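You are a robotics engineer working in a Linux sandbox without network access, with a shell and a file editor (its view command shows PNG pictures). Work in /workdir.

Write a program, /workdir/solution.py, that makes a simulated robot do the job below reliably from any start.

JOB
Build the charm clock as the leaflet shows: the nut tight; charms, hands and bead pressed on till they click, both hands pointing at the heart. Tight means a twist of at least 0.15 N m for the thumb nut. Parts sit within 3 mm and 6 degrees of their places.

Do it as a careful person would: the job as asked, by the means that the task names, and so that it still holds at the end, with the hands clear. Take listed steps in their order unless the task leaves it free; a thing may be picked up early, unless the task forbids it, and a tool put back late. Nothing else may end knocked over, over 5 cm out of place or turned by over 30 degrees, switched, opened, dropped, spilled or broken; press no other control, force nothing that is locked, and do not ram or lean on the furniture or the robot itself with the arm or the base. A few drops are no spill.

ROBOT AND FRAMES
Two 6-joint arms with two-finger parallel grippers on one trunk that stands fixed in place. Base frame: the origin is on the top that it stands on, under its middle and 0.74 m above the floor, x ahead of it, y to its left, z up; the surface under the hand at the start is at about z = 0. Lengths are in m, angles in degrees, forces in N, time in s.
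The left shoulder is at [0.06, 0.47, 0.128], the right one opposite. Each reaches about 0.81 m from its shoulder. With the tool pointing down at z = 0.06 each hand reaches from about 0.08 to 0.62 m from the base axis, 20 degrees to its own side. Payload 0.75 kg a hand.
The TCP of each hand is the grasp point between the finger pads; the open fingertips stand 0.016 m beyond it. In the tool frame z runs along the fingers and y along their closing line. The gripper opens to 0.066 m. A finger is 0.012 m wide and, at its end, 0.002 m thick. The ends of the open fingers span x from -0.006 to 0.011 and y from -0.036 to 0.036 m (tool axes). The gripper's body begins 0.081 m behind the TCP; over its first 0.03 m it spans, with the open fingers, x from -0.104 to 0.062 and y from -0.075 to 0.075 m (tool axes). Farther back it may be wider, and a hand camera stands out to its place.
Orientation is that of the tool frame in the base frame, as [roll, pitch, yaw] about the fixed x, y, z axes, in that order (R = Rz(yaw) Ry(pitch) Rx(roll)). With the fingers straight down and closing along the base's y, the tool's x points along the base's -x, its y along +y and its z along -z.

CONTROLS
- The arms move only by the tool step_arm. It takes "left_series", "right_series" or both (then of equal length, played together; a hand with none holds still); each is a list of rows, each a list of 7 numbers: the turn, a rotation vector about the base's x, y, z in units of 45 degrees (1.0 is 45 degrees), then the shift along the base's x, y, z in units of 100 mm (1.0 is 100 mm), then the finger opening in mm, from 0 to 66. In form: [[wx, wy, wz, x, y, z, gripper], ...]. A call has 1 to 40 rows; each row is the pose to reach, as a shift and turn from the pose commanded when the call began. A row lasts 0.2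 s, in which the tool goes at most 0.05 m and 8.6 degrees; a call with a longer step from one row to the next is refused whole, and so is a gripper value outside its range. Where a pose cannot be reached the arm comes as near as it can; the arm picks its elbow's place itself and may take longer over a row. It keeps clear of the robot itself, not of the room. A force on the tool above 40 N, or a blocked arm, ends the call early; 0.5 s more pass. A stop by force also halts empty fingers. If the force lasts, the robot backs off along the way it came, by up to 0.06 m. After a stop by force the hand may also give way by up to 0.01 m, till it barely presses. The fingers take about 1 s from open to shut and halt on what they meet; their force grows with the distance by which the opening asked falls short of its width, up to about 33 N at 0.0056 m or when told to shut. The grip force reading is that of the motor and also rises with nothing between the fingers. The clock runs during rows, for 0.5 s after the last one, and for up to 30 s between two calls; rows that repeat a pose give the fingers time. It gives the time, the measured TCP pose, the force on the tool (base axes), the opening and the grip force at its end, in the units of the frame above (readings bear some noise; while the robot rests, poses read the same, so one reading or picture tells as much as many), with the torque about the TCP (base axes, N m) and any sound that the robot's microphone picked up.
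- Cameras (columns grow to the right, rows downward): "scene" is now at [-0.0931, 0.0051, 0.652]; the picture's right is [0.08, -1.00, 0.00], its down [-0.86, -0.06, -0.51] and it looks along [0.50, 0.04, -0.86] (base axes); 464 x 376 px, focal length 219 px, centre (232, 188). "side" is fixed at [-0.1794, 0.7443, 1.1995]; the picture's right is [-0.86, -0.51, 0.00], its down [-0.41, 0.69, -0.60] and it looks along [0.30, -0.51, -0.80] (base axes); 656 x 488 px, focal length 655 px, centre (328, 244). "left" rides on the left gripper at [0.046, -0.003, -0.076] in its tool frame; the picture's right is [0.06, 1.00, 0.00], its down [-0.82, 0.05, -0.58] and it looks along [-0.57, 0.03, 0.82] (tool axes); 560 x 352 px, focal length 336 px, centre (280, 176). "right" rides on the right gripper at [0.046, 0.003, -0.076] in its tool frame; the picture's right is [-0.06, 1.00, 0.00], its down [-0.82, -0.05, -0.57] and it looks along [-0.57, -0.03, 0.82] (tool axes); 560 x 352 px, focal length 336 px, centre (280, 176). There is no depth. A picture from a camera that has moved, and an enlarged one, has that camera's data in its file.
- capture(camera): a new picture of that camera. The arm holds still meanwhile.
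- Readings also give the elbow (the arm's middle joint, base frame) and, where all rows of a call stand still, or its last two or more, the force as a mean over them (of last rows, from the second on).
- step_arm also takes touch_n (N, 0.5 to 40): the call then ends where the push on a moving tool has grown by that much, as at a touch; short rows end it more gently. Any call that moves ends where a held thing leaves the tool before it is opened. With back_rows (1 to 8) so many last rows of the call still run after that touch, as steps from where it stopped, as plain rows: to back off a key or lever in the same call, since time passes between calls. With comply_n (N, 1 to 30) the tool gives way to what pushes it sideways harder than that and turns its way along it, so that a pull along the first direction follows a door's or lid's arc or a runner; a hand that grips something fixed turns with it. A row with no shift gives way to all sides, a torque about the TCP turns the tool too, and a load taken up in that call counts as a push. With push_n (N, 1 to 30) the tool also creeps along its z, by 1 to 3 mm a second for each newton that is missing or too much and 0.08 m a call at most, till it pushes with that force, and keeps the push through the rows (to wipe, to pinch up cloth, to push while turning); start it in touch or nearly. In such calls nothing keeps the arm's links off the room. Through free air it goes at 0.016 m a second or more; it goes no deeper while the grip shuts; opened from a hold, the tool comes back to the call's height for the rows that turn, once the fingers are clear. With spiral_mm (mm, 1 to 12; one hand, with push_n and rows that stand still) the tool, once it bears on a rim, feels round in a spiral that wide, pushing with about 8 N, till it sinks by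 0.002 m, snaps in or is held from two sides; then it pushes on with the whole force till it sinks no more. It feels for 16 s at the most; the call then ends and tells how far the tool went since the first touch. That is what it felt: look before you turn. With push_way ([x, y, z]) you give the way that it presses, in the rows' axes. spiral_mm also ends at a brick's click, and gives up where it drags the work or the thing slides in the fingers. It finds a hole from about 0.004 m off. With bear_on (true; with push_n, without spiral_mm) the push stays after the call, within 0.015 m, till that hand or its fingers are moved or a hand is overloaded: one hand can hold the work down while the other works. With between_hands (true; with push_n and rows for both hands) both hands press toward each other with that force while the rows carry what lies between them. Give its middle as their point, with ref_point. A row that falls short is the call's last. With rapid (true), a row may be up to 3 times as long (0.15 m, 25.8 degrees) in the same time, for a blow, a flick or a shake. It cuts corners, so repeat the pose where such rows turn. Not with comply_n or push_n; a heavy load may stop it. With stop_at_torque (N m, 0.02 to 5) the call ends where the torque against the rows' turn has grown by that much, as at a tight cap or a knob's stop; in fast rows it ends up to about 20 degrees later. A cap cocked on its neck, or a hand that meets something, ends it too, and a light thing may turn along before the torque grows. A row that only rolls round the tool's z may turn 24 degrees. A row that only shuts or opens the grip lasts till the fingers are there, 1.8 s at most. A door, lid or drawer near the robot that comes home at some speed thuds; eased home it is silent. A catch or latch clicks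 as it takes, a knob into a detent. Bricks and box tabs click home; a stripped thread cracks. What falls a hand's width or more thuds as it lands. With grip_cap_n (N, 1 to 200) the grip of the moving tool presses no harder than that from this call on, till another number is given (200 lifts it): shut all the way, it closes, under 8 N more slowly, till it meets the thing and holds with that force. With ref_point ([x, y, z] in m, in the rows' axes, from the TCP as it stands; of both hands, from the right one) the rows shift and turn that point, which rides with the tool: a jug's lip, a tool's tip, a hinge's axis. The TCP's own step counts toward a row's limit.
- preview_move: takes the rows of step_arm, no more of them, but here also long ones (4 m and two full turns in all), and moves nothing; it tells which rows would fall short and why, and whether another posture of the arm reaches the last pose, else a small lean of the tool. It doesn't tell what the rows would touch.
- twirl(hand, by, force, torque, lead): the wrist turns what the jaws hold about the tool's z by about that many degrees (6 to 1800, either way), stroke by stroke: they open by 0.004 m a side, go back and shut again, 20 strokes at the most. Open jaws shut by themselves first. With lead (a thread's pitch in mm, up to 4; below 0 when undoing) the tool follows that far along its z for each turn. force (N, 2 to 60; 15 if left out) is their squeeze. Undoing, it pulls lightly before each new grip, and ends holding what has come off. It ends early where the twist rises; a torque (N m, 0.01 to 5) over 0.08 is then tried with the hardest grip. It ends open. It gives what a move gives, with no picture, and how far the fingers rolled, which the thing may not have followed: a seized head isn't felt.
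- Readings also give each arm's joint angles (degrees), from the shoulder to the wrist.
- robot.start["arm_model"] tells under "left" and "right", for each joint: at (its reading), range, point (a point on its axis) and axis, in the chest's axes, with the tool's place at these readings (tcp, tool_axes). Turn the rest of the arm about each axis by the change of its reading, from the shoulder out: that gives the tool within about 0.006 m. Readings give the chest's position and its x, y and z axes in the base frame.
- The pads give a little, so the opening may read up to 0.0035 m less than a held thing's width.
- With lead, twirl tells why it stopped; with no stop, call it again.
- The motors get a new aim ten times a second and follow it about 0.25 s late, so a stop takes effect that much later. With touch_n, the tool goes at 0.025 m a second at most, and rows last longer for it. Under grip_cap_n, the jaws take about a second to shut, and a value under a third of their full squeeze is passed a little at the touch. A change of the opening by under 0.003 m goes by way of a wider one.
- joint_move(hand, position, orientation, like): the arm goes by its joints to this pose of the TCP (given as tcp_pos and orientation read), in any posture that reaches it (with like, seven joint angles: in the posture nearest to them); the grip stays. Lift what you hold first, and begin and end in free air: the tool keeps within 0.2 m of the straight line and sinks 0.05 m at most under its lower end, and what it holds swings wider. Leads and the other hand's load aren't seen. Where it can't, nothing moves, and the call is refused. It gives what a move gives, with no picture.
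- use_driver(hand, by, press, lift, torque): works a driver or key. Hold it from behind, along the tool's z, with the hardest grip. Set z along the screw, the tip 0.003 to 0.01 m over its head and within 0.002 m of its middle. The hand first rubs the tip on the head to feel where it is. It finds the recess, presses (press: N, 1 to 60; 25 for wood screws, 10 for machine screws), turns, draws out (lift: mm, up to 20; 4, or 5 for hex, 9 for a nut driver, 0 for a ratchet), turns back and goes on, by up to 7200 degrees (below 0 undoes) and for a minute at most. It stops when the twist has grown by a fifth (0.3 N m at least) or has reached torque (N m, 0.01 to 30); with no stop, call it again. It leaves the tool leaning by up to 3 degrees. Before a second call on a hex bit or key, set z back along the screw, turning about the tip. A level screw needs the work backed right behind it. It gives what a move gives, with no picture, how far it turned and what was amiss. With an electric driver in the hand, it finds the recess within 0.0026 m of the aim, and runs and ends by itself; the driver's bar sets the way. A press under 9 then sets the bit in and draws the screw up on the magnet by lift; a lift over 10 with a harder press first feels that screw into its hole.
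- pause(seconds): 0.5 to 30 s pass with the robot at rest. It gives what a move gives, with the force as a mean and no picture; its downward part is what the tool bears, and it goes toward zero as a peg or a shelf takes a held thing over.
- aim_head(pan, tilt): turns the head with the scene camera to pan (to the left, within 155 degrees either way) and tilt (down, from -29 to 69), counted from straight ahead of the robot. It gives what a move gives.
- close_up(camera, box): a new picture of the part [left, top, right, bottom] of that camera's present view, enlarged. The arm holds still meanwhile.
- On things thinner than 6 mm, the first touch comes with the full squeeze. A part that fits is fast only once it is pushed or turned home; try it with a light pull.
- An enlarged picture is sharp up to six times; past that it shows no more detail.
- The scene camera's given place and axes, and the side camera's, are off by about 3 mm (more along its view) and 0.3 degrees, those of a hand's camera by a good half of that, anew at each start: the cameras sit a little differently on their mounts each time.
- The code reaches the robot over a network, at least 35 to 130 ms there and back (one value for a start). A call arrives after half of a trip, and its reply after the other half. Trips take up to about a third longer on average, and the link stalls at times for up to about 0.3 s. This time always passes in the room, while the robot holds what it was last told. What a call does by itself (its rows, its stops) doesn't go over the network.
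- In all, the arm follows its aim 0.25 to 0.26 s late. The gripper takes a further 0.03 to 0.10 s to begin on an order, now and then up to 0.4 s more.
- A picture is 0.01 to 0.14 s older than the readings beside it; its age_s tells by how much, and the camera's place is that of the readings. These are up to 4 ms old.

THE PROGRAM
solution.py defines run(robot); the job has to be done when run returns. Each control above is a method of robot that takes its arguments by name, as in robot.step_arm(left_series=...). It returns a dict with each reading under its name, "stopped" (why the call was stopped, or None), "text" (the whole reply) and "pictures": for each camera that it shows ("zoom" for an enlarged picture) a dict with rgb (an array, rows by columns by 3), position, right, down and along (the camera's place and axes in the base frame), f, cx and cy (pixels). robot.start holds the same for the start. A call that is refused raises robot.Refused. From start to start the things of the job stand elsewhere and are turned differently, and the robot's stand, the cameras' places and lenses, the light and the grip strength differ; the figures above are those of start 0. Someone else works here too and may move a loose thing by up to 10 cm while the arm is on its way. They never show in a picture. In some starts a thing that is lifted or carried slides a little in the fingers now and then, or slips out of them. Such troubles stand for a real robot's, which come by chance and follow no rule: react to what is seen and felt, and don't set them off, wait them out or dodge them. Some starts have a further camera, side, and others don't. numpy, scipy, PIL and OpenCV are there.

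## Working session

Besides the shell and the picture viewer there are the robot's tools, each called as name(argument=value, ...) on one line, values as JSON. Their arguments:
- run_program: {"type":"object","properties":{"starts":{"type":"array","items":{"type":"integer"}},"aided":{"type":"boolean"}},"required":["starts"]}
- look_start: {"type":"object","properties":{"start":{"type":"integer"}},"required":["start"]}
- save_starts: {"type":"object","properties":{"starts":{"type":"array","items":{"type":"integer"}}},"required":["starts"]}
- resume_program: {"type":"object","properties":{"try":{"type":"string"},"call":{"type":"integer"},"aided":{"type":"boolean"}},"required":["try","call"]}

Start 0 reads:
t: 0.0
left_tcp_pos: [0.3487, 0.0504, 0.2212]
left_orientation: [179.2, -0.6, 179.7]
left_wrist_force: [1.0, 0.3, 0.3]
left_wrist_torque: [-0.02, 0.0, 0.0]
left_width: 0.0661
left_grasp_force: 0.1
left_joint angles: [55.4, 36.3, 0.0, 37.0, 0.1, 107.7, 55.1]
left_elbow: [0.1877, 0.2837, 0.3323]
right_tcp_pos: [0.3814, -0.3582, 0.2733]
right_orientation: [-179.8, -0.8, -179.9]
right_wrist_force: [-0.1, -0.2, 0.4]
right_wrist_torque: [-0.01, -0.03, 0.02]
right_width: 0.066
right_grasp_force: 0.1
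right_joint angles: [19.1, -2.5, 0.0, 84.4, 0.1, 99.0, 19.0]
right_elbow: [0.1052, -0.4557, 0.4344]
chest position: [0.0001, -0.0001, 0.1279]
chest axes: [[1.0, 0.0, 0.0], [0.0, 1.0, 0.0], [0.0, 0.0, 1.0]]
head pan, tilt: [4.3, 59.6]
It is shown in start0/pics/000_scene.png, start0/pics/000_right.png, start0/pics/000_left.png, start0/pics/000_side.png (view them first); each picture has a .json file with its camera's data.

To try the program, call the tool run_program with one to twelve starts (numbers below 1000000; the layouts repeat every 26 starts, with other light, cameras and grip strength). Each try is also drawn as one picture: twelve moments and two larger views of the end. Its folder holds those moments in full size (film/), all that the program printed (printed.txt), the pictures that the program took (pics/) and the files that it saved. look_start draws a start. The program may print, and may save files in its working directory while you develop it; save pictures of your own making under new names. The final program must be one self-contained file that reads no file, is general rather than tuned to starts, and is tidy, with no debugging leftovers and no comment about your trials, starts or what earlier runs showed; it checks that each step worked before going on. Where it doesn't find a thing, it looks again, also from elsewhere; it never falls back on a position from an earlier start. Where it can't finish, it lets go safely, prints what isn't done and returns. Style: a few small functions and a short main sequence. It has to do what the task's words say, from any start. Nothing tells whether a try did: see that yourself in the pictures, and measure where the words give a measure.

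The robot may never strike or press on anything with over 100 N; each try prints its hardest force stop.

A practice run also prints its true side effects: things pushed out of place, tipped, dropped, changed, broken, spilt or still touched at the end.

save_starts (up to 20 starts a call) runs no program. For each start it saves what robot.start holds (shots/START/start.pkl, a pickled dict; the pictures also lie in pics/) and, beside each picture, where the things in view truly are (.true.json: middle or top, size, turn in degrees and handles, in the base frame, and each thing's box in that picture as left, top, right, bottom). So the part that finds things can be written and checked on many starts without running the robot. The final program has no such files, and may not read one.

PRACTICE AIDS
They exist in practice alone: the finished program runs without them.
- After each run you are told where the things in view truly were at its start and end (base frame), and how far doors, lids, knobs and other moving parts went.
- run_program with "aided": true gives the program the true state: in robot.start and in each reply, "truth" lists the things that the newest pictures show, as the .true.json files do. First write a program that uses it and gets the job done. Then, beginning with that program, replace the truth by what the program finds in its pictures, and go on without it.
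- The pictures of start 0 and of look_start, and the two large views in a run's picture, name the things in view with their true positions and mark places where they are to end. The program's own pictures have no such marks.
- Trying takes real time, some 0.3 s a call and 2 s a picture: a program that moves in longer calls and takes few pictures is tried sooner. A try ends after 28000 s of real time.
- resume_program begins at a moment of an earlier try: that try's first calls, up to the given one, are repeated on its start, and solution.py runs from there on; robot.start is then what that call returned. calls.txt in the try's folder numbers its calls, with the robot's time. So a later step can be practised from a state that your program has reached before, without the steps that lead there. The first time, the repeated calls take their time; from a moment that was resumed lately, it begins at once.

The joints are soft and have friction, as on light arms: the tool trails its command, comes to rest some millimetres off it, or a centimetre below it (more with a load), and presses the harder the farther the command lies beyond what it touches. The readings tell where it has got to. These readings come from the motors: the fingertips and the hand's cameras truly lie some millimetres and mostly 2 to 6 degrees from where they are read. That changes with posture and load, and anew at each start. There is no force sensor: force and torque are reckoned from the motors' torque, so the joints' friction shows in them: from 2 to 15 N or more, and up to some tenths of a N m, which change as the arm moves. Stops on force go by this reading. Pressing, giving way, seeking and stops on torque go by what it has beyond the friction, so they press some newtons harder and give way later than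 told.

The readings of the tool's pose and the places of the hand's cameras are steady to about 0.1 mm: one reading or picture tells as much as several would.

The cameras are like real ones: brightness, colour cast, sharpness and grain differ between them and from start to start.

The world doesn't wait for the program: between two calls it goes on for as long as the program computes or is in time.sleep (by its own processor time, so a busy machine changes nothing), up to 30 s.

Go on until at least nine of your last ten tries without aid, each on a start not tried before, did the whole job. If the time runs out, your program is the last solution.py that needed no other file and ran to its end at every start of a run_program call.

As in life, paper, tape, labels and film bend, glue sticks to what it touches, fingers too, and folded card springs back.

```bash
cd /workdir; ls -laR . | head -50; cat start0/pics/*.json; nproc; free -g; python3 -V
```

```text
.:
total 16
drwxr-xr-x  4 agent agent 4096 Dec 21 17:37 .
drwxr-xr-x 22 root  root  4096 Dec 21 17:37 ..
drwxr-xr-x  2 agent agent 4096 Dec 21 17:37 pics
drwxr-xr-x  3 agent agent 4096 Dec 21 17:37 start0

./pics:
total 8
drwxr-xr-x 2 agent agent 4096 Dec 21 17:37 .
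drwxr-xr-x 4 agent agent 4096 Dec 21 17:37 ..

./start0:
total 12
drwxr-xr-x 3 agent agent 4096 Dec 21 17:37 .
drwxr-xr-x 4 agent agent 4096 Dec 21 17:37 ..
drwxr-xr-x 2 agent agent 4096 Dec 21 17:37 pics

./start0/pics:
total 1260
drwxr-xr-x 2 agent agent   4096 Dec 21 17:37 .
drwxr-xr-x 3 agent agent   4096 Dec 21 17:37 ..
-rw-r--r-- 1 agent agent    196 Jan  1  1970 000_left.json
-rw-r--r-- 1 agent agent 256676 Jan  1  1970 000_left.png
-rw-r--r-- 1 agent agent    201 Jan  1  1970 000_right.json
-rw-r--r-- 1 agent agent 237840 Jan  1  1970 000_right.png
-rw-r--r-- 1 agent agent    197 Jan  1  1970 000_scene.json
-rw-r--r-- 1 agent agent 273768 Jan  1  1970 000_scene.png
-rw-r--r-- 1 agent agent    199 Jan  1  1970 000_side.json
-rw-r--r-- 1 agent agent 487430 Jan  1  1970 000_side.png
{"position": [0.3031, 0.047, 0.298], "right": [-0.0541, 0.9984, 0.0161], "down": [0.8229, 0.0354, 0.5671], "along": [0.5655, 0.0439, -0.8236], "f": 335.7, "cx": 280.0, "cy": 176.0, "age_s": 0.026}{"position": [0.3362, -0.3552, 0.3493], "right": [0.0584, 0.9983, -0.0028], "down": [0.8248, -0.0467, 0.5635], "along": [0.5624, -0.0353, -0.8262], "f": 335.7, "cx": 280.0, "cy": 176.0, "age_s": 0.041}{"position": [-0.0931, 0.0051, 0.652], "right": [0.0751, -0.9972, 0.0], "down": [-0.8602, -0.0647, -0.5058], "along": [0.5044, 0.038, -0.8626], "f": 218.7, "cx": 232.0, "cy": 188.0, "age_s": 0.038}{"position": [-0.1794, 0.7443, 1.1995], "right": [-0.8598, -0.5107, 0.0], "down": [-0.4099, 0.6901, -0.5964], "along": [0.3046, -0.5128, -0.8027], "f": 654.6, "cx": 328.0, "cy": 244.0, "age_s": 0.09}2
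               total        used        free      shared  buff/cache   available
Mem:               3           0           3           0           0           3
Swap:              0           0           0
Python 3.13.15
```

View /workdir/start0/pics/000_scene.png

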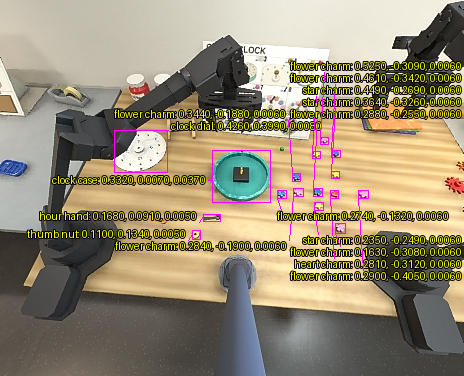

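View /workdir/start0/pics/000_right.png

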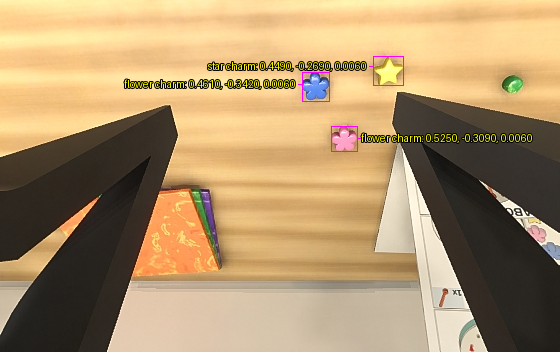

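View /workdir/start0/pics/000_left.png

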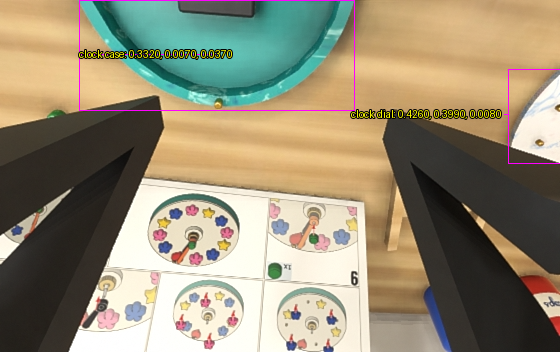

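View /workdir/start0/pics/000_side.png

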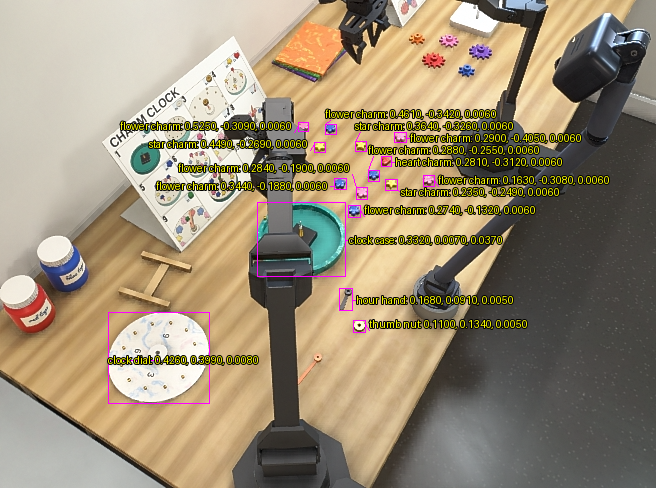

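save_starts(starts=[0,1,2,3,4,5,6,7,8,9,10,11,12])

```text
shots/0: start.pkl, pics/000_scene.true.json, pics/000_right.true.json, pics/000_left.true.json, pics/000_side.true.json
shots/1: start.pkl, pics/000_scene.true.json, pics/000_right.true.json, pics/000_left.true.json, pics/000_side.true.json
shots/2: start.pkl, pics/000_scene.true.json, pics/000_right.true.json, pics/000_left.true.json, pics/000_side.true.json
shots/3: start.pkl, pics/000_scene.true.json, pics/000_right.true.json, pics/000_left.true.json, pics/000_side.true.json
shots/4: start.pkl, pics/000_scene.true.json, pics/000_right.true.json, pics/000_left.true.json, pics/000_side.true.json
shots/5: start.pkl, pics/000_scene.true.json, pics/000_right.true.json, pics/000_left.true.json, pics/000_side.true.json
shots/6: start.pkl, pics/000_scene.true.json, pics/000_right.true.json, pics/000_left.true.json, pics/000_side.true.json
shots/7: start.pkl, pics/000_scene.true.json, pics/000_right.true.json, pics/000_left.true.json, pics/000_side.true.json
shots/8: start.pkl, pics/000_scene.true.json, pics/000_right.true.json, pics/000_left.true.json, pics/000_side.true.json
shots/9: start.pkl, pics/000_scene.true.json, pics/000_right.true.json, pics/000_left.true.json, pics/000_side.true.json
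shots/10: start.pkl, pics/000_scene.true.json, pics/000_right.true.json, pics/000_left.true.json, pics/000_side.true.json
shots/11: start.pkl, pics/000_scene.true.json, pics/000_right.true.json, pics/000_left.true.json, pics/000_side.true.json
shots/12: start.pkl, pics/000_scene.true.json, pics/000_right.true.json, pics/000_left.true.json, pics/000_side.true.json
```

look_start(start=1)

```text
t: 0.0
left_tcp_pos: [0.3448, 0.0716, 0.2225]
left_orientation: [179.2, -0.5, 179.7]
left_wrist_force: [-0.8, 1.2, -0.1]
left_wrist_torque: [-0.01, 0.0, 0.01]
left_width: 0.0661
left_grasp_force: 0.0
left_joint angles: [54.5, 29.5, 0.0, 48.5, 0.0, 103.0, 54.1]
left_elbow: [0.1754, 0.3086, 0.3612]
right_tcp_pos: [0.3579, -0.2804, 0.2247]
right_orientation: [-179.7, -0.7, -179.8]
right_wrist_force: [-1.0, 0.2, -0.3]
right_wrist_torque: [0.03, 0.03, 0.01]
right_width: 0.0661
right_grasp_force: 0.1
right_joint angles: [32.4, -0.7, 0.0, 91.5, 0.1, 90.0, 32.2]
right_elbow: [0.1068, -0.4381, 0.4294]
chest position: [0.0002, 0.0001, 0.128]
chest axes: [[1.0, 0.0, 0.0], [0.0, 1.0, 0.0], [0.0, 0.0, 1.0]]
head pan, tilt: [7.4, 68.6]
pictures: runs/002_start1/pics/000_scene.png, runs/002_start1/pics/000_right.png, runs/002_start1/pics/000_left.png, runs/002_start1/pics/000_side.png
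```

```bash
cd /workdir; ls shots/0 shots/0/pics; cat shots/0/pics/000_side.true.json; echo; python3 -c "
import pickle
d=pickle.load(open('shots/0/start.pkl','rb'))
for k,v in d.items():
    if k!='pictures': print(k,':',v)
for k,v in d['pictures'].items(): print(k,{a:(b if a!='rgb' else b.shape) for a,b in v.items()})
"; pip list 2>/dev/null
```

```text
shots/0:
pics
start.pkl

shots/0/pics:
000_left.json
000_left.png
000_left.true.json
000_right.json
000_right.png
000_right.true.json
000_scene.json
000_scene.png
000_scene.true.json
000_side.json
000_side.png
000_side.true.json
{"time_s": 0.0, "things": [{"name": "clock case", "centre": [0.332, 0.007, 0.037], "size": [0.2, 0.2, 0.074], "yaw": -88.0, "tilt": 0, "foot_top_z": [0.0, 0.074], "box": [257, 202, 345, 276]}, {"name": "clock dial", "centre": [0.426, 0.399, 0.008], "size": [0.2, 0.2, 0.016], "yaw": 109.0, "tilt": 0, "foot_top_z": [0.0, 0.016], "box": [108, 312, 209, 403]}, {"name": "thumb nut", "centre": [0.11, 0.134, 0.005], "size": [0.024, 0.024, 0.009], "yaw": 129.0, "tilt": 0, "foot_top_z": [0.0, 0.009], "box": [353, 320, 365, 332]}, {"name": "flower charm", "centre": [0.274, -0.132, 0.006], "size": [0.028, 0.028, 0.012], "yaw": -31.0, "tilt": 0, "foot_top_z": [0.0, 0.012], "box": [348, 205, 360, 217]}, {"name": "star charm", "centre": [0.235, -0.249, 0.006], "size": [0.027, 0.028, 0.012], "yaw": 113.0, "tilt": 0, "foot_top_z": [0.0, 0.012], "box": [385, 179, 397, 190]}, {"name": "flower charm", "centre": [0.163, -0.308, 0.006], "size": [0.028, 0.028, 0.012], "yaw": -154.0, "tilt": 0, "foot_top_z": [0.0, 0.012], "box": [423, 175, 434, 186]}, {"name": "heart charm", "centre": [0.281, -0.312, 0.006], "size": [0.026, 0.023, 0.012], "yaw": -57.0, "tilt": 0, "foot_top_z": [0.0, 0.012], "box": [381, 156, 391, 166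]}, {"name": "flower charm", "centre": [0.284, -0.19, 0.006], "size": [0.028, 0.028, 0.012], "yaw": -45.0, "tilt": 0, "foot_top_z": [0.0, 0.012], "box": [356, 187, 367, 199]}, {"name": "flower charm", "centre": [0.288, -0.255, 0.006], "size": [0.028, 0.028, 0.012], "yaw": -20.0, "tilt": 0, "foot_top_z": [0.0, 0.012], "box": [368, 170, 379, 181]}, {"name": "star charm", "centre": [0.364, -0.326, 0.006], "size": [0.027, 0.028, 0.012], "yaw": 6.0, "tilt": 0, "foot_top_z": [0.0, 0.012], "box": [355, 141, 366, 151]}, {"name": "flower charm", "centre": [0.29, -0.405, 0.006], "size": [0.028, 0.028, 0.012], "yaw": 88.0, "tilt": 0, "foot_top_z": [0.0, 0.012], "box": [394, 132, 406, 142]}, {"name": "flower charm", "centre": [0.344, -0.188, 0.006], "size": [0.028, 0.028, 0.012], "yaw": -57.0, "tilt": 0, "foot_top_z": [0.0, 0.012], "box": [334, 178, 346, 189]}, {"name": "star charm", "centre": [0.449, -0.269, 0.006], "size": [0.027, 0.028, 0.012], "yaw": -176.0, "tilt": 0, "foot_top_z": [0.0, 0.012], "box": [314, 142, 325, 152]}, {"name": "flower charm", "centre": [0.461, -0.342, 0.006], "size": [0.028, 0.028, 0.012], "yaw": -176.0, "tilt": 0, "foot_top_z": [0.0, 0.012], "box": [325, 124, 336, 134]}, {"name": "flower charm", "centre": [0.525, -0.309, 0.006], "size": [0.028, 0.028, 0.012], "yaw": 111.0, "tilt": 0, "foot_top_z": [0.0, 0.012], "box": [298, 122, 308, 131]}, {"name": "hour hand", "centre": [0.168, 0.091, 0.005], "size": [0.016, 0.054, 0.009], "yaw": 10.0, "tilt": 0, "foot_top_z": [0.0, 0.009], "box": [339, 288, 352, 310]}]}
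stopped : None
text : t: 0.0
left_tcp_pos: [0.3487, 0.0504, 0.2212]
left_orientation: [179.2, -0.6, 179.7]
left_wrist_force: [1.0, 0.3, 0.3]
left_wrist_torque: [-0.02, 0.0, 0.0]
left_width: 0.0661
left_grasp_force: 0.1
left_joint angles: [55.4, 36.3, 0.0, 37.0, 0.1, 107.7, 55.1]
left_elbow: [0.1877, 0.2837, 0.3323]
right_tcp_pos: [0.3814, -0.3582, 0.2733]
right_orientation: [-179.8, -0.8, -179.9]
right_wrist_force: [-0.1, -0.2, 0.4]
right_wrist_torque: [-0.01, -0.03, 0.02]
right_width: 0.066
right_grasp_force: 0.1
right_joint angles: [19.1, -2.5, 0.0, 84.4, 0.1, 99.0, 19.0]
right_elbow: [0.1052, -0.4557, 0.4344]
chest position: [0.0001, -0.0001, 0.1279]
chest axes: [[1.0, 0.0, 0.0], [0.0, 1.0, 0.0], [0.0, 0.0, 1.0]]
head pan, tilt: [4.3, 59.6]
t : 0.0
left_tcp_pos : [0.3487, 0.0504, 0.2212]
left_orientation : [179.2, -0.6, 179.7]
left_wrist_force : [1.0, 0.3, 0.3]
left_wrist_torque : [-0.02, 0.0, 0.0]
left_width : 0.0661
left_grasp_force : 0.1
left_joint angles : [55.4, 36.3, 0.0, 37.0, 0.1, 107.7, 55.1]
left_elbow : [0.1877, 0.2837, 0.3323]
right_tcp_pos : [0.3814, -0.3582, 0.2733]
right_orientation : [-179.8, -0.8, -179.9]
right_wrist_force : [-0.1, -0.2, 0.4]
right_wrist_torque : [-0.01, -0.03, 0.02]
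right_width : 0.066
right_grasp_force : 0.1
right_joint angles : [19.1, -2.5, 0.0, 84.4, 0.1, 99.0, 19.0]
right_elbow : [0.1052, -0.4557, 0.4344]
chest position : [0.0001, -0.0001, 0.1279]
chest axes : [[1.0, 0.0, 0.0], [0.0, 1.0, 0.0], [0.0, 0.0, 1.0]]
head pan, tilt : [4.3, 59.6]
arm_model : {'left': {'at': [55.45, 36.27, 0.0, 36.99, 0.06, 107.74, 55.1], 'range': [[-175.0, 175.0], [-104.0, 70.0], [0.0, 0.0], [2.0, 178.0], [-175.0, 175.0], [-105.0, 126.0], [-175.0, 175.0]], 'point': [[0.06, 0.47, -0.048], [0.06, 0.47, 0.0], [0.06, 0.47, 0.0], [0.1879, 0.2843, 0.2067], [0.2965, 0.1265, 0.2643], [0.3508, 0.0477, 0.2931], [0.3497, 0.0491, 0.1884]], 'axis': [[0.0, 0.0, -1.0], [0.8236, 0.5671, 0.0], [0.0, 0.0, 0.0], [0.8236, 0.5671, 0.0], [-0.5431, 0.7887, -0.2881], [0.8238, 0.5669, -0.0009], [0.0107, -0.0139, 0.9998]], 'slides': [False, False, False, False, False, False, False], 'tcp': [0.3488, 0.0504, 0.0934], 'tool_axes': [[-0.9999, 0.0054, 0.01], [0.0056, 0.9999, 0.0138], [-0.0099, 0.0139, -0.9999]]}, 'right': {'at': [19.11, -2.54, 0.0, 84.41, 0.08, 99.0, 19.0], 'range': [[-175.0, 175.0], [-104.0, 70.0], [0.0, 0.0], [2.0, 178.0], [-175.0, 175.0], [-105.0, 126.0], [-175.0, 175.0]], 'point': [[0.06, -0.47, -0.048], [0.06, -0.47, 0.0], [0.06, -0.47, 0.0], [0.1037, -0.4549, 0.3024], [0.2907, -0.39, 0.3307], [0.3843, -0.3576, 0.3448], [0.3827, -0.358, 0.2401]], 'axis': [[0.0, 0.0, 1.0], [-0.3275, 0.9449, 0.0], [0.0, 0.0, 0.0], [-0.3275, 0.9449, 0.0], [0.9354, 0.3242, 0.1415], [-0.3276, 0.9448, 0.0014], [-0.0148, -0.0036, -0.9999]], 'slides': [False, False, False, False, False, False, False], 'tcp': [0.3814, -0.3583, 0.1451], 'tool_axes': [[-0.9999, -0.0013, 0.014], [-0.0014, 1.0, -0.0036], [-0.014, -0.0036, -0.9999]]}}
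scene {'position': array([-0.0931,  0.0051,  0.652 ]), 'right': array([ 0.0751, -0.9972,  0.    ]), 'down': array([-0.8602, -0.0647, -0.5058]), 'along': array([ 0.5044,  0.038 , -0.8626]), 'f': 218.7, 'cx': 232.0, 'cy': 188.0, 'age_s': 0.038, 'rgb': (376, 464, 3)}
right {'position': array([ 0.3362, -0.3552,  0.3493]), 'right': array([ 0.0584,  0.9983, -0.0028]), 'down': array([ 0.8248, -0.0467,  0.5635]), 'along': array([ 0.5624, -0.0353, -0.8262]), 'f': 335.7, 'cx': 280.0, 'cy': 176.0, 'age_s': 0.041, 'rgb': (352, 560, 3)}
left {'position': array([0.3031, 0.047 , 0.298 ]), 'right': array([-0.0541,  0.9984,  0.0161]), 'down': array([0.8229, 0.0354, 0.5671]), 'along': array([ 0.5655,  0.0439, -0.8236]), 'f': 335.7, 'cx': 280.0, 'cy': 176.0, 'age_s': 0.026, 'rgb': (352, 560, 3)}
side {'position': array([-0.1794,  0.7443,  1.1995]), 'right': array([-0.8598, -0.5107,  0.    ]), 'down': array([-0.4099,  0.6901, -0.5964]), 'along': array([ 0.3046, -0.5128, -0.8027]), 'f': 654.6, 'cx': 328.0, 'cy': 244.0, 'age_s': 0.09, 'rgb': (488, 656, 3)}
```

View /workdir/runs/002_start1/pics/000_scene.png

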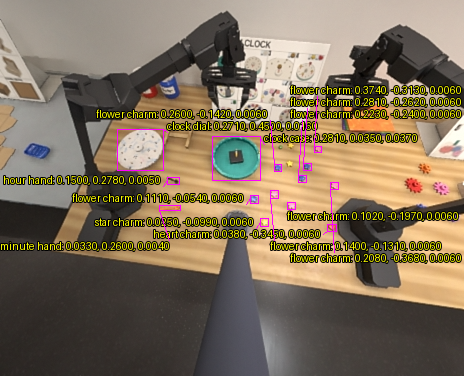

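View /workdir/runs/002_start1/pics/000_side.png

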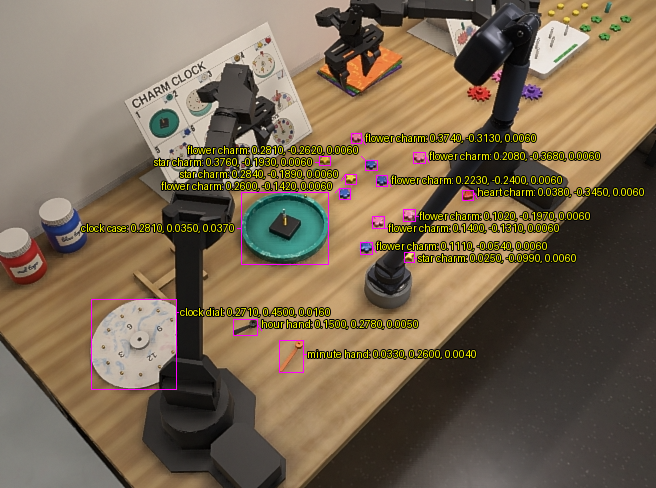

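save_starts(starts=[13,14,15,16,17,18,19,20,21,22,23,24,25])

```text
shots/13: start.pkl, pics/000_scene.true.json, pics/000_right.true.json, pics/000_left.true.json, pics/000_side.true.json
shots/14: start.pkl, pics/000_scene.true.json, pics/000_right.true.json, pics/000_left.true.json, pics/000_side.true.json
shots/15: start.pkl, pics/000_scene.true.json, pics/000_right.true.json, pics/000_left.true.json, pics/000_side.true.json
shots/16: start.pkl, pics/000_scene.true.json, pics/000_right.true.json, pics/000_left.true.json, pics/000_side.true.json
shots/17: start.pkl, pics/000_scene.true.json, pics/000_right.true.json, pics/000_left.true.json, pics/000_side.true.json
shots/18: start.pkl, pics/000_scene.true.json, pics/000_right.true.json, pics/000_left.true.json, pics/000_side.true.json
shots/19: start.pkl, pics/000_scene.true.json, pics/000_right.true.json, pics/000_left.true.json, pics/000_side.true.json
shots/20: start.pkl, pics/000_scene.true.json, pics/000_right.true.json, pics/000_left.true.json, pics/000_side.true.json
shots/21: start.pkl, pics/000_scene.true.json, pics/000_right.true.json, pics/000_left.true.json, pics/000_side.true.json
shots/22: start.pkl, pics/000_scene.true.json, pics/000_right.true.json, pics/000_left.true.json, pics/000_side.true.json
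shots/23: start.pkl, pics/000_scene.true.json, pics/000_right.true.json, pics/000_left.true.json, pics/000_side.true.json
shots/24: start.pkl, pics/000_scene.true.json, pics/000_right.true.json, pics/000_left.true.json, pics/000_side.true.json
shots/25: start.pkl, pics/000_scene.true.json, pics/000_right.true.json, pics/000_left.true.json, pics/000_side.true.json
```

```bash
cd /workdir; cat > solution.py <<'EOF'
import numpy as np
from PIL import Image

def run(robot):
    s = robot.start
    print(s.get('truth'))
    # swing both arms outward
    n = 10
    L = [[0,0,0,-0.0*i/n, 4.0*i/n, 0.8*i/n, 66] for i in range(1,n+1)]
    R = [[0,0,0,-0.0*i/n, -2.0*i/n, 0.5*i/n, 66] for i in range(1,n+1)]
    r = robot.step_arm(left_series=L, right_series=R)
    print(r['text'])
    print(r.keys(), r['pictures'].keys())
    r = robot.aim_head(pan=0, tilt=40)
    print(r['text'])
    r = robot.capture(camera='scene')
    print(r['text'])
    r = robot.close_up(camera='scene', box=[170,90,330,220])
    print(r['text'])
    print({k:{a:(b if a!='rgb' else b.shape) for a,b in v.items()} for k,v in r['pictures'].items()})
    r = robot.aim_head(pan=0, tilt=65)
    r = robot.capture(camera='scene')
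    r = robot.close_up(camera='scene', box=[190,120,280,200])
    print({k:{a:(b if a!='rgb' else b.shape) for a,b in v.items()} for k,v in r['pictures'].items()})
    print(r.get('truth'))
EOF
```

```text
(no output)
```

run_program(starts=[0], aided=true)

```text
start 0: the program ran to its end; ended at 5 s after 7 calls; force stops 0; side effects: none; picture: runs/004_start0/film.png
truly, at the start (base frame, m): clock case middle [0.332, 0.007, 0.037], turned -88.0 degrees; clock dial middle [0.426, 0.399, 0.008], turned 109.0 degrees; thumb nut middle [0.11, 0.134, 0.005], turned 129.0 degrees; flower charm middle [0.274, -0.132, 0.006], turned -31.0 degrees; star charm middle [0.235, -0.249, 0.006], turned 113.0 degrees; flower charm middle [0.163, -0.308, 0.006], turned -154.0 degrees; heart charm middle [0.281, -0.312, 0.006], turned -57.0 degrees; flower charm middle [0.284, -0.19, 0.006], turned -45.0 degrees; flower charm middle [0.288, -0.255, 0.006], turned -20.0 degrees; star charm middle [0.364, -0.326, 0.006], turned 6.0 degrees; flower charm middle [0.29, -0.405, 0.006], turned 88.0 degrees; flower charm middle [0.344, -0.188, 0.006], turned -57.0 degrees; star charm middle [0.449, -0.269, 0.006], turned -176.0 degrees; flower charm middle [0.461, -0.342, 0.006], turned -176.0 degrees; flower charm middle [0.525, -0.309, 0.006], turned 111.0 degrees; hour hand middle [0.168, 0.091, 0.005], turned 10.0 degrees
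truly, at the end (base frame, m): clock case middle [0.332, 0.007, 0.037], turned -88.0 degrees; clock dial middle [0.426, 0.399, 0.008], turned 109.0 degrees; thumb nut middle [0.11, 0.134, 0.005], turned 129.0 degrees; flower charm middle [0.274, -0.132, 0.006], turned -31.0 degrees; star charm middle [0.235, -0.249, 0.006], turned 113.0 degrees; flower charm middle [0.163, -0.308, 0.006], turned -154.0 degrees; heart charm middle [0.281, -0.312, 0.006], turned -57.0 degrees; flower charm middle [0.284, -0.19, 0.006], turned -45.0 degrees; flower charm middle [0.288, -0.255, 0.006], turned -20.0 degrees; star charm middle [0.364, -0.326, 0.006], turned 6.0 degrees; flower charm middle [0.29, -0.405, 0.006], turned 88.0 degrees; flower charm middle [0.344, -0.188, 0.006], turned -57.0 degrees; star charm middle [0.449, -0.269, 0.006], turned -176.0 degrees; flower charm middle [0.461, -0.342, 0.006], turned -176.0 degrees; flower charm middle [0.525, -0.309, 0.006], turned 111.0 degrees; hour hand middle [0.168, 0.091, 0.005], turned 10.0 degrees
ight': array([-2.e-04, -1.e+00,  0.e+00]), 'down': array([-9.067e-01,  1.000e-04, -4.219e-01]), 'along': array([ 4.219e-01, -1.000e-04, -9.067e-01]), 'f': 1028.1, 'cx': 217.9, 'cy': 319.6, 'age_s': 0.044, 'rgb': (376, 464, 3)}}
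[{'name': 'clock case', 'centre': [0.332, 0.007, 0.037], 'size': [0.2, 0.2, 0.074], 'yaw': -88.0, 'tilt': 0, 'foot_top_z': [0.0, 0.074]}, {'name': 'clock dial', 'centre': [0.426, 0.399, 0.008], 'size': [0.2, 0.2, 0.016], 'yaw': 109.0, 'tilt': 0, 'foot_top_z': [0.0, 0.016]}, {'name': 'thumb nut', 'centre': [0.11, 0.134, 0.005], 'size': [0.024, 0.024, 0.009], 'yaw': 129.0, 'tilt': 0, 'foot_top_z': [0.0, 0.009]}, {'name': 'flower charm', 'centre': [0.274, -0.132, 0.006], 'size': [0.028, 0.028, 0.012], 'yaw': -31.0, 'tilt': 0, 'foot_top_z': [0.0, 0.012]}, {'name': 'star charm', 'centre': [0.235, -0.249, 0.006], 'size': [0.027, 0.028, 0.012], 'yaw': 113.0, 'tilt': 0, 'foot_top_z': [0.0, 0.012]}, {'name': 'flower charm', 'centre': [0.163, -0.308, 0.006], 'size': [0.028, 0.028, 0.012], 'yaw': -154.0, 'tilt': 0, 'foot_top_z': [0.0, 0.012]}, {'name': 'heart charm', 'centre': [0.281, -0.312, 0.006], 'size': [0.026, 0.023, 0.012], 'yaw': -57.0, 'tilt': 0, 'foot_top_z': [0.0, 0.012]}, {'name': 'flower charm', 'centre': [0.284, -0.19, 0.006], 'size': [0.028, 0.028, 0.012], 'yaw': -45.0, 'tilt': 0, 'foot_top_z': [0.0, 0.012]}, {'name': 'flower charm', 'centre': [0.288, -0.255, 0.006], 'size': [0.028, 0.028, 0.012], 'yaw': -20.0, 'tilt': 0, 'foot_top_z': [0.0, 0.012]}, {'name': 'star charm', 'centre': [0.364, -0.326, 0.006], 'size': [0.027, 0.028, 0.012], 'yaw': 6.0, 'tilt': 0, 'foot_top_z': [0.0, 0.012]}, {'name': 'flower charm', 'centre': [0.29, -0.405, 0.006], 'size': [0.028, 0.028, 0.012], 'yaw': 88.0, 'tilt': 0, 'foot_top_z': [0.0, 0.012]}, {'name': 'flower charm', 'centre': [0.344, -0.188, 0.006], 'size': [0.028, 0.028, 0.012], 'yaw': -57.0, 'tilt': 0, 'foot_top_z': [0.0, 0.012]}, {'name': 'star charm', 'centre': [0.449, -0.269, 0.006], 'size': [0.027, 0.028, 0.012], 'yaw': -176.0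, 'tilt': 0, 'foot_top_z': [0.0, 0.012]}, {'name': 'flower charm', 'centre': [0.461, -0.342, 0.006], 'size': [0.028, 0.028, 0.012], 'yaw': -176.0, 'tilt': 0, 'foot_top_z': [0.0, 0.012]}, {'name': 'flower charm', 'centre': [0.525, -0.309, 0.006], 'size': [0.028, 0.028, 0.012], 'yaw': 111.0, 'tilt': 0, 'foot_top_z': [0.0, 0.012]}, {'name': 'hour hand', 'centre': [0.168, 0.091, 0.005], 'size': [0.016, 0.054, 0.009], 'yaw': 10.0, 'tilt': 0, 'foot_top_z': [0.0, 0.009]}]
```

```bash
cd /workdir; ls -R runs/004_start0; cat runs/004_start0/calls.txt; cut -c1-400 runs/004_start0/printed.txt
```

```text
runs/004_start0:
calls.txt
film
film.png
pics
printed.txt
solution.py

runs/004_start0/film:
00_0s.png
01_0s.png
02_4s.png
03_4s.png
04_4s.png
05_4s.png
06_5s.png
07_5s.png
08_5s.png
09_5s.png
10_5s.png
11_5s.png

runs/004_start0/pics:
000_left.json
000_left.png
000_right.json
000_right.png
000_scene.json
000_scene.png
000_side.json
000_side.png
003_scene.json
003_scene.png
004_zoom.json
004_zoom.png
006_scene.json
006_scene.png
007_zoom.json
007_zoom.png
1 2.6 s step_arm
2 3.9 s aim_head
3 3.9 s capture
4 4.0 s close_up
5 5.3 s aim_head
6 5.3 s capture
7 5.4 s close_up
[{'name': 'clock case', 'centre': [0.332, 0.007, 0.037], 'size': [0.2, 0.2, 0.074], 'yaw': -88.0, 'tilt': 0, 'foot_top_z': [0.0, 0.074]}, {'name': 'clock dial', 'centre': [0.426, 0.399, 0.008], 'size': [0.2, 0.2, 0.016], 'yaw': 109.0, 'tilt': 0, 'foot_top_z': [0.0, 0.016]}, {'name': 'thumb nut', 'centre': [0.11, 0.134, 0.005], 'size': [0.024, 0.024, 0.009], 'yaw': 129.0, 'tilt': 0, 'foot_top_z': [
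t: 2.6
left_tcp_pos: [0.3543, 0.4468, 0.3042]
left_orientation: [-179.9, -0.9, 179.9]
left_wrist_force: [2.2, 1.3, 1.4]
left_wrist_torque: [-0.01, -0.1, 0.01]
left_width: 0.0661
left_grasp_force: 0.0
left_joint angles: [4.3, -9.9, 0.0, 86.4, 0.2, 104.4, 4.2]
left_elbow: [0.0663, 0.4679, 0.4348]
right_tcp_pos: [0.3825, -0.5588, 0.3223]
right_orientation: [-179.9, -0.6, -180.0]
right_wrist_force: [-2.3, 0.3, -2.5]
right_wrist_torque: [-0.04, -0.08, -0.02]
right_width: 0.066
right_grasp_force: 0.1
right_joint angles: [-15.3, -1.6, 0.0, 73.7, -0.3, 108.6, -15.4]
right_elbow: [0.1083, -0.4845, 0.4314]
left joints allow a turn about the tool's z of: [170.0, -170.0]
right joints allow a turn about the tool's z of: [190.0, -160.0]
chest position: [0.0001, -0.0001, 0.1279]
chest axes: [[1.0, 0.0, 0.0], [0.0, 1.0, 0.0], [0.0, 0.0, 1.0]]
head pan, tilt: [4.3, 59.6]
dict_keys(['stopped', 'text', 't', 'left_tcp_pos', 'left_orientation', 'left_wrist_force', 'left_wrist_torque', 'left_width', 'left_grasp_force', 'left_joint angles', 'left_elbow', 'right_tcp_pos', 'right_orientation', 'right_wrist_force', 'right_wrist_torque', 'right_width', 'right_grasp_force', 'right_joint angles', 'right_elbow', "left joints allow a turn about the tool's z of", "right joints a
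t: 3.9
left_tcp_pos: [0.3541, 0.4468, 0.3042]
left_orientation: [-179.8, -0.9, 179.8]
left_wrist_force: [2.2, -0.3, 1.3]
left_wrist_torque: [-0.02, -0.11, 0.02]
left_width: 0.0661
left_grasp_force: 0.0
left_joint angles: [4.3, -10.0, 0.0, 86.5, 0.2, 104.4, 4.1]
left_elbow: [0.0663, 0.4679, 0.4348]
right_tcp_pos: [0.3826, -0.5588, 0.3229]
right_orientation: [-179.9, -0.6, -180.0]
right_wrist_force: [-2.3, 0.9, -3.3]
right_wrist_torque: [-0.06, -0.06, -0.01]
right_width: 0.066
right_grasp_force: 0.1
right_joint angles: [-15.3, -1.5, 0.0, 73.4, -0.2, 108.7, -15.4]
right_elbow: [0.1095, -0.4856, 0.4305]
chest position: [0.0001, -0.0001, 0.1279]
chest axes: [[1.0, 0.0, 0.0], [0.0, 1.0, 0.0], [0.0, 0.0, 1.0]]
head pan, tilt: [0.0, 40.0]
taken
2.89 times; it has an f, cx and cy of its own
{'zoom': {'position': array([-0.075 , -0.    ,  0.6782]), 'right': array([-2.e-04, -1.e+00,  0.e+00]), 'down': array([-6.432e-01,  1.000e-04, -7.657e-01]), 'along': array([ 7.657e-01, -1.000e-04, -6.432e-01]), 'f': 632.7, 'cx': 179.9, 'cy': 283.4, 'age_s': 0.05, 'rgb': (376, 464, 3)}}
{'zoom': {'position': array([-0.0994, -0.    ,  0.6459]), 'right': array([-2.e-04, -1.e+00,  0.e+00]), 'down': array([-9.067e-01,  1.000e-04, -4.219e-01]), 'along': array([ 4.219e-01, -1.000e-04, -9.067e-01]), 'f': 1028.1, 'cx': 217.9, 'cy': 319.6, 'age_s': 0.044, 'rgb': (376, 464, 3)}}
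[{'name': 'clock case', 'centre': [0.332, 0.007, 0.037], 'size': [0.2, 0.2, 0.074], 'yaw': -88.0, 'tilt': 0, 'foot_top_z': [0.0, 0.074]}, {'name': 'clock dial', 'centre': [0.426, 0.399, 0.008], 'size': [0.2, 0.2, 0.016], 'yaw': 109.0, 'tilt': 0, 'foot_top_z': [0.0, 0.016]}, {'name': 'thumb nut', 'centre': [0.11, 0.134, 0.005], 'size': [0.024, 0.024, 0.009], 'yaw': 129.0, 'tilt': 0, 'foot_top_z': [
```

View /workdir/runs/004_start0/film.png

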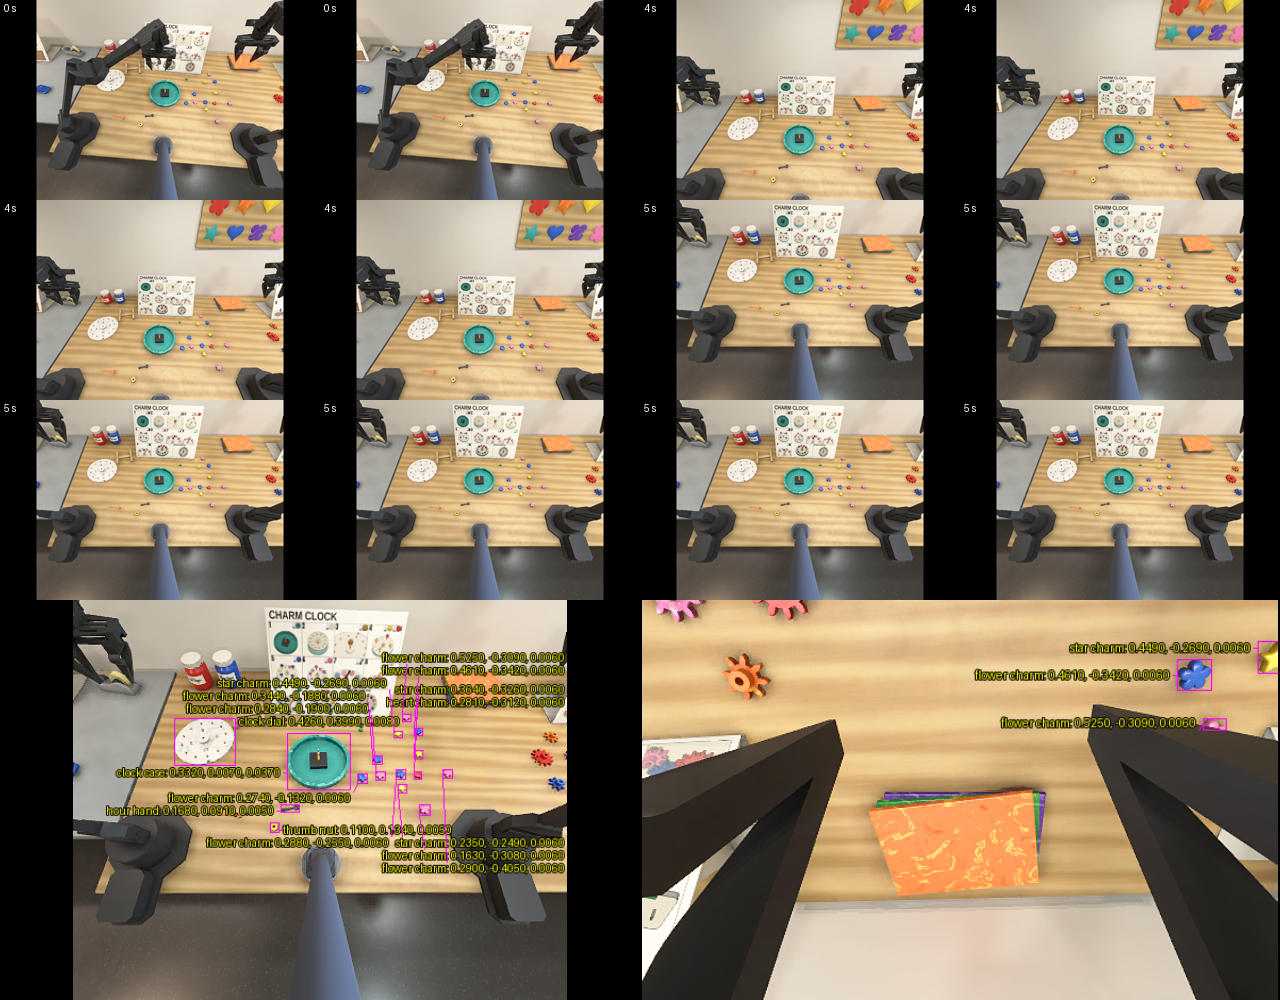

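View /workdir/runs/004_start0/pics/004_zoom.png

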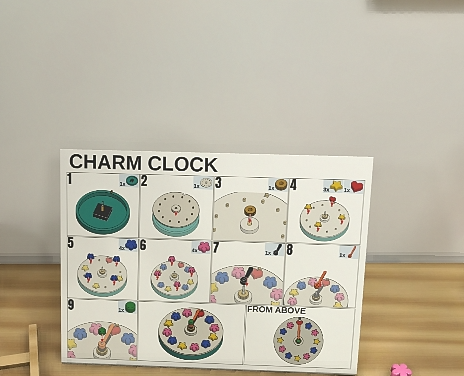

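View /workdir/runs/004_start0/pics/007_zoom.png

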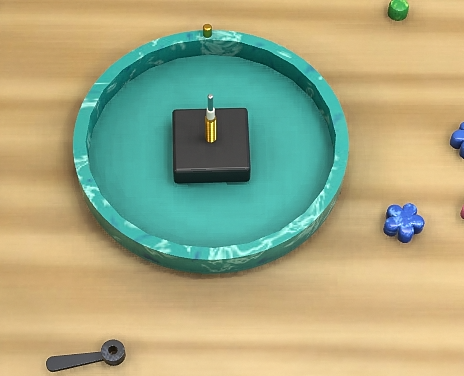

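```bash
cd /workdir; cat > solution.py <<'EOF'
import numpy as np
from PIL import Image
from scipy.spatial.transform import Rotation as Rot

def proj(c, p):
    d = np.array(p) - c['position']
    z = d @ c['along']
    return np.array([c['cx'] + c['f']*(d@c['right'])/z, c['cy'] + c['f']*(d@c['down'])/z])

class Arm:
    def __init__(s, robot, h):
        s.robot, s.h = robot, h
        r = robot.start
        s.p = np.array(r[h+'_tcp_pos']); s.R = Rot.from_euler('xyz', r[h+'_orientation'], degrees=True); s.g = 66
    def go(s, p, R, g=None, **kw):
        g = s.g if g is None else g
        d = np.array(p)-s.p; w = (R*s.R.inv()).as_rotvec()
        n = int(max(2, np.ceil(np.linalg.norm(d)/0.04), np.ceil(np.degrees(np.linalg.norm(w))/8)))
        rows = [list(np.degrees(w)/45*i/n)+list(d*10*i/n)+[g] for i in range(1,n+1)]
        r = s.robot.step_arm(**{s.h+'_series': rows+[rows[-1]]}, **kw)
        s.p, s.R, s.g = np.array(p), R, g
        print(s.h, p, r[s.h+'_tcp_pos'], r[s.h+'_orientation'], r['stopped'])
        return r

def down(yaw, pitch=0):
    return Rot.from_euler('z', yaw, degrees=True)*Rot.from_euler('y', pitch, degrees=True)*Rot.from_euler('xyz',[180,0,180],degrees=True)

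def run(robot):
    L, R = Arm(robot,'left'), Arm(robot,'right')
    L.go([0.35,0.45,0.3], down(0))
    R.go([0.38,-0.55,0.3], down(0))
    r = robot.aim_head(pan=0, tilt=40)
    r = robot.capture(camera='scene')
    # leaflet in scene px: zoom 2.89 box origin 170,90
    for (x,y) in [(190,140),(245,140),(190,175),(245,175)]:
        r = robot.close_up(camera='scene', box=[x,y,x+56,y+45])
    # left hand camera
    L.go([0.40,0.02,0.22], down(0,-25))
    r = robot.capture(camera='left')
    for y in (0,88,176):
      for x in (140,280):
        r = robot.close_up(camera='left', box=[x,y,x+140,y+88])
EOF
```

```text
(no output)
```

run_program(starts=[0])

```text
start 0: the program ran to its end; ended at 10 s after 16 calls; force stops 0; side effects: none; picture: runs/005_start0/film.png
truly, at the start (base frame, m): clock case middle [0.332, 0.007, 0.037], turned -88.0 degrees; clock dial middle [0.426, 0.399, 0.008], turned 109.0 degrees; thumb nut middle [0.11, 0.134, 0.005], turned 129.0 degrees; flower charm middle [0.274, -0.132, 0.006], turned -31.0 degrees; star charm middle [0.235, -0.249, 0.006], turned 113.0 degrees; flower charm middle [0.163, -0.308, 0.006], turned -154.0 degrees; heart charm middle [0.281, -0.312, 0.006], turned -57.0 degrees; flower charm middle [0.284, -0.19, 0.006], turned -45.0 degrees; flower charm middle [0.288, -0.255, 0.006], turned -20.0 degrees; star charm middle [0.364, -0.326, 0.006], turned 6.0 degrees; flower charm middle [0.29, -0.405, 0.006], turned 88.0 degrees; flower charm middle [0.344, -0.188, 0.006], turned -57.0 degrees; star charm middle [0.449, -0.269, 0.006], turned -176.0 degrees; flower charm middle [0.461, -0.342, 0.006], turned -176.0 degrees; flower charm middle [0.525, -0.309, 0.006], turned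 111.0 degrees; hour hand middle [0.168, 0.091, 0.005], turned 10.0 degrees
truly, at the end (base frame, m): clock case middle [0.332, 0.007, 0.037], turned -88.0 degrees; clock dial middle [0.426, 0.399, 0.008], turned 109.0 degrees; thumb nut middle [0.11, 0.134, 0.005], turned 129.0 degrees; flower charm middle [0.274, -0.132, 0.006], turned -31.0 degrees; star charm middle [0.235, -0.249, 0.006], turned 113.0 degrees; flower charm middle [0.163, -0.308, 0.006], turned -154.0 degrees; heart charm middle [0.281, -0.312, 0.006], turned -57.0 degrees; flower charm middle [0.284, -0.19, 0.006], turned -45.0 degrees; flower charm middle [0.288, -0.255, 0.006], turned -20.0 degrees; star charm middle [0.364, -0.326, 0.006], turned 6.0 degrees; flower charm middle [0.29, -0.405, 0.006], turned 88.0 degrees; flower charm middle [0.344, -0.188, 0.006], turned -57.0 degrees; star charm middle [0.449, -0.269, 0.006], turned -176.0 degrees; flower charm middle [0.461, -0.342, 0.006], turned -176.0 degrees; flower charm middle [0.525, -0.309, 0.006], turned 111.0 degrees; hour hand middle [0.168, 0.091, 0.005], turned 10.0 degrees
left [0.35, 0.45, 0.3] [0.3546, 0.447, 0.3007] [-179.4, -0.7, -179.9] None
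right [0.38, -0.55, 0.3] [0.3769, -0.5504, 0.295] [179.7, 0.1, 180.0] None
left [0.4, 0.02, 0.22] [0.3987, 0.0218, 0.2229] [179.9, 24.9, 179.2] None
```

```bash
cd /workdir; ls runs/005_start0/pics | grep png; cat > mont.py <<'EOF'
import sys
from PIL import Image, ImageDraw
def mont(files, out, cols=2, scale=1.0, label=True):
    ims=[Image.open(f).convert('RGB') for f in files]
    ims=[i.resize((int(i.width*scale),int(i.height*scale)),Image.LANCZOS) for i in ims]
    w=max(i.width for i in ims); h=max(i.height for i in ims)
    rows=(len(ims)+cols-1)//cols
    M=Image.new('RGB',(w*cols,h*rows))
    for k,i in enumerate(ims):
        if label: ImageDraw.Draw(i).text((2,2),files[k].split('/')[-1][:-4],fill=(255,0,0))
        M.paste(i,((k%cols)*w,(k//cols)*h))
    M.save(out)
if __name__=='__main__':
    mont(sys.argv[4:],sys.argv[1],int(sys.argv[2]),float(sys.argv[3]))
EOF
P=runs/005_start0/pics; python3 mont.py /tmp/m.png 2 1.5 $P/00[5-8]_zoom.png; python3 mont.py /tmp/m2.png 2 1 $P/010_left.png $P/01[1-6]_zoom.png
```

```text
000_left.png
000_right.png
000_scene.png
000_side.png
005_scene.png
006_zoom.png
007_zoom.png
008_zoom.png
009_zoom.png
011_left.png
012_zoom.png
013_zoom.png
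014_zoom.png
015_zoom.png
016_zoom.png
017_zoom.pngTraceback (most recent call last):
  File "/workdir/mont.py", line 14, in <module>
    mont(sys.argv[4:],sys.argv[1],int(sys.argv[2]),float(sys.argv[3]))
    ~~~~^^^^^^^^^^^^^^^^^^^^^^^^^^^^^^^^^^^^^^^^^^^^^^^^^^^^^^^^^^^^^^
  File "/workdir/mont.py", line 4, in mont
    ims=[Image.open(f).convert('RGB') for f in files]
         ~~~~~~~~~~^^^
    fp = builtins.open(filename, "rb")
FileNotFoundError: [Errno 2] No such file or directory: 'runs/005_start0/pics/010_left.png'
```

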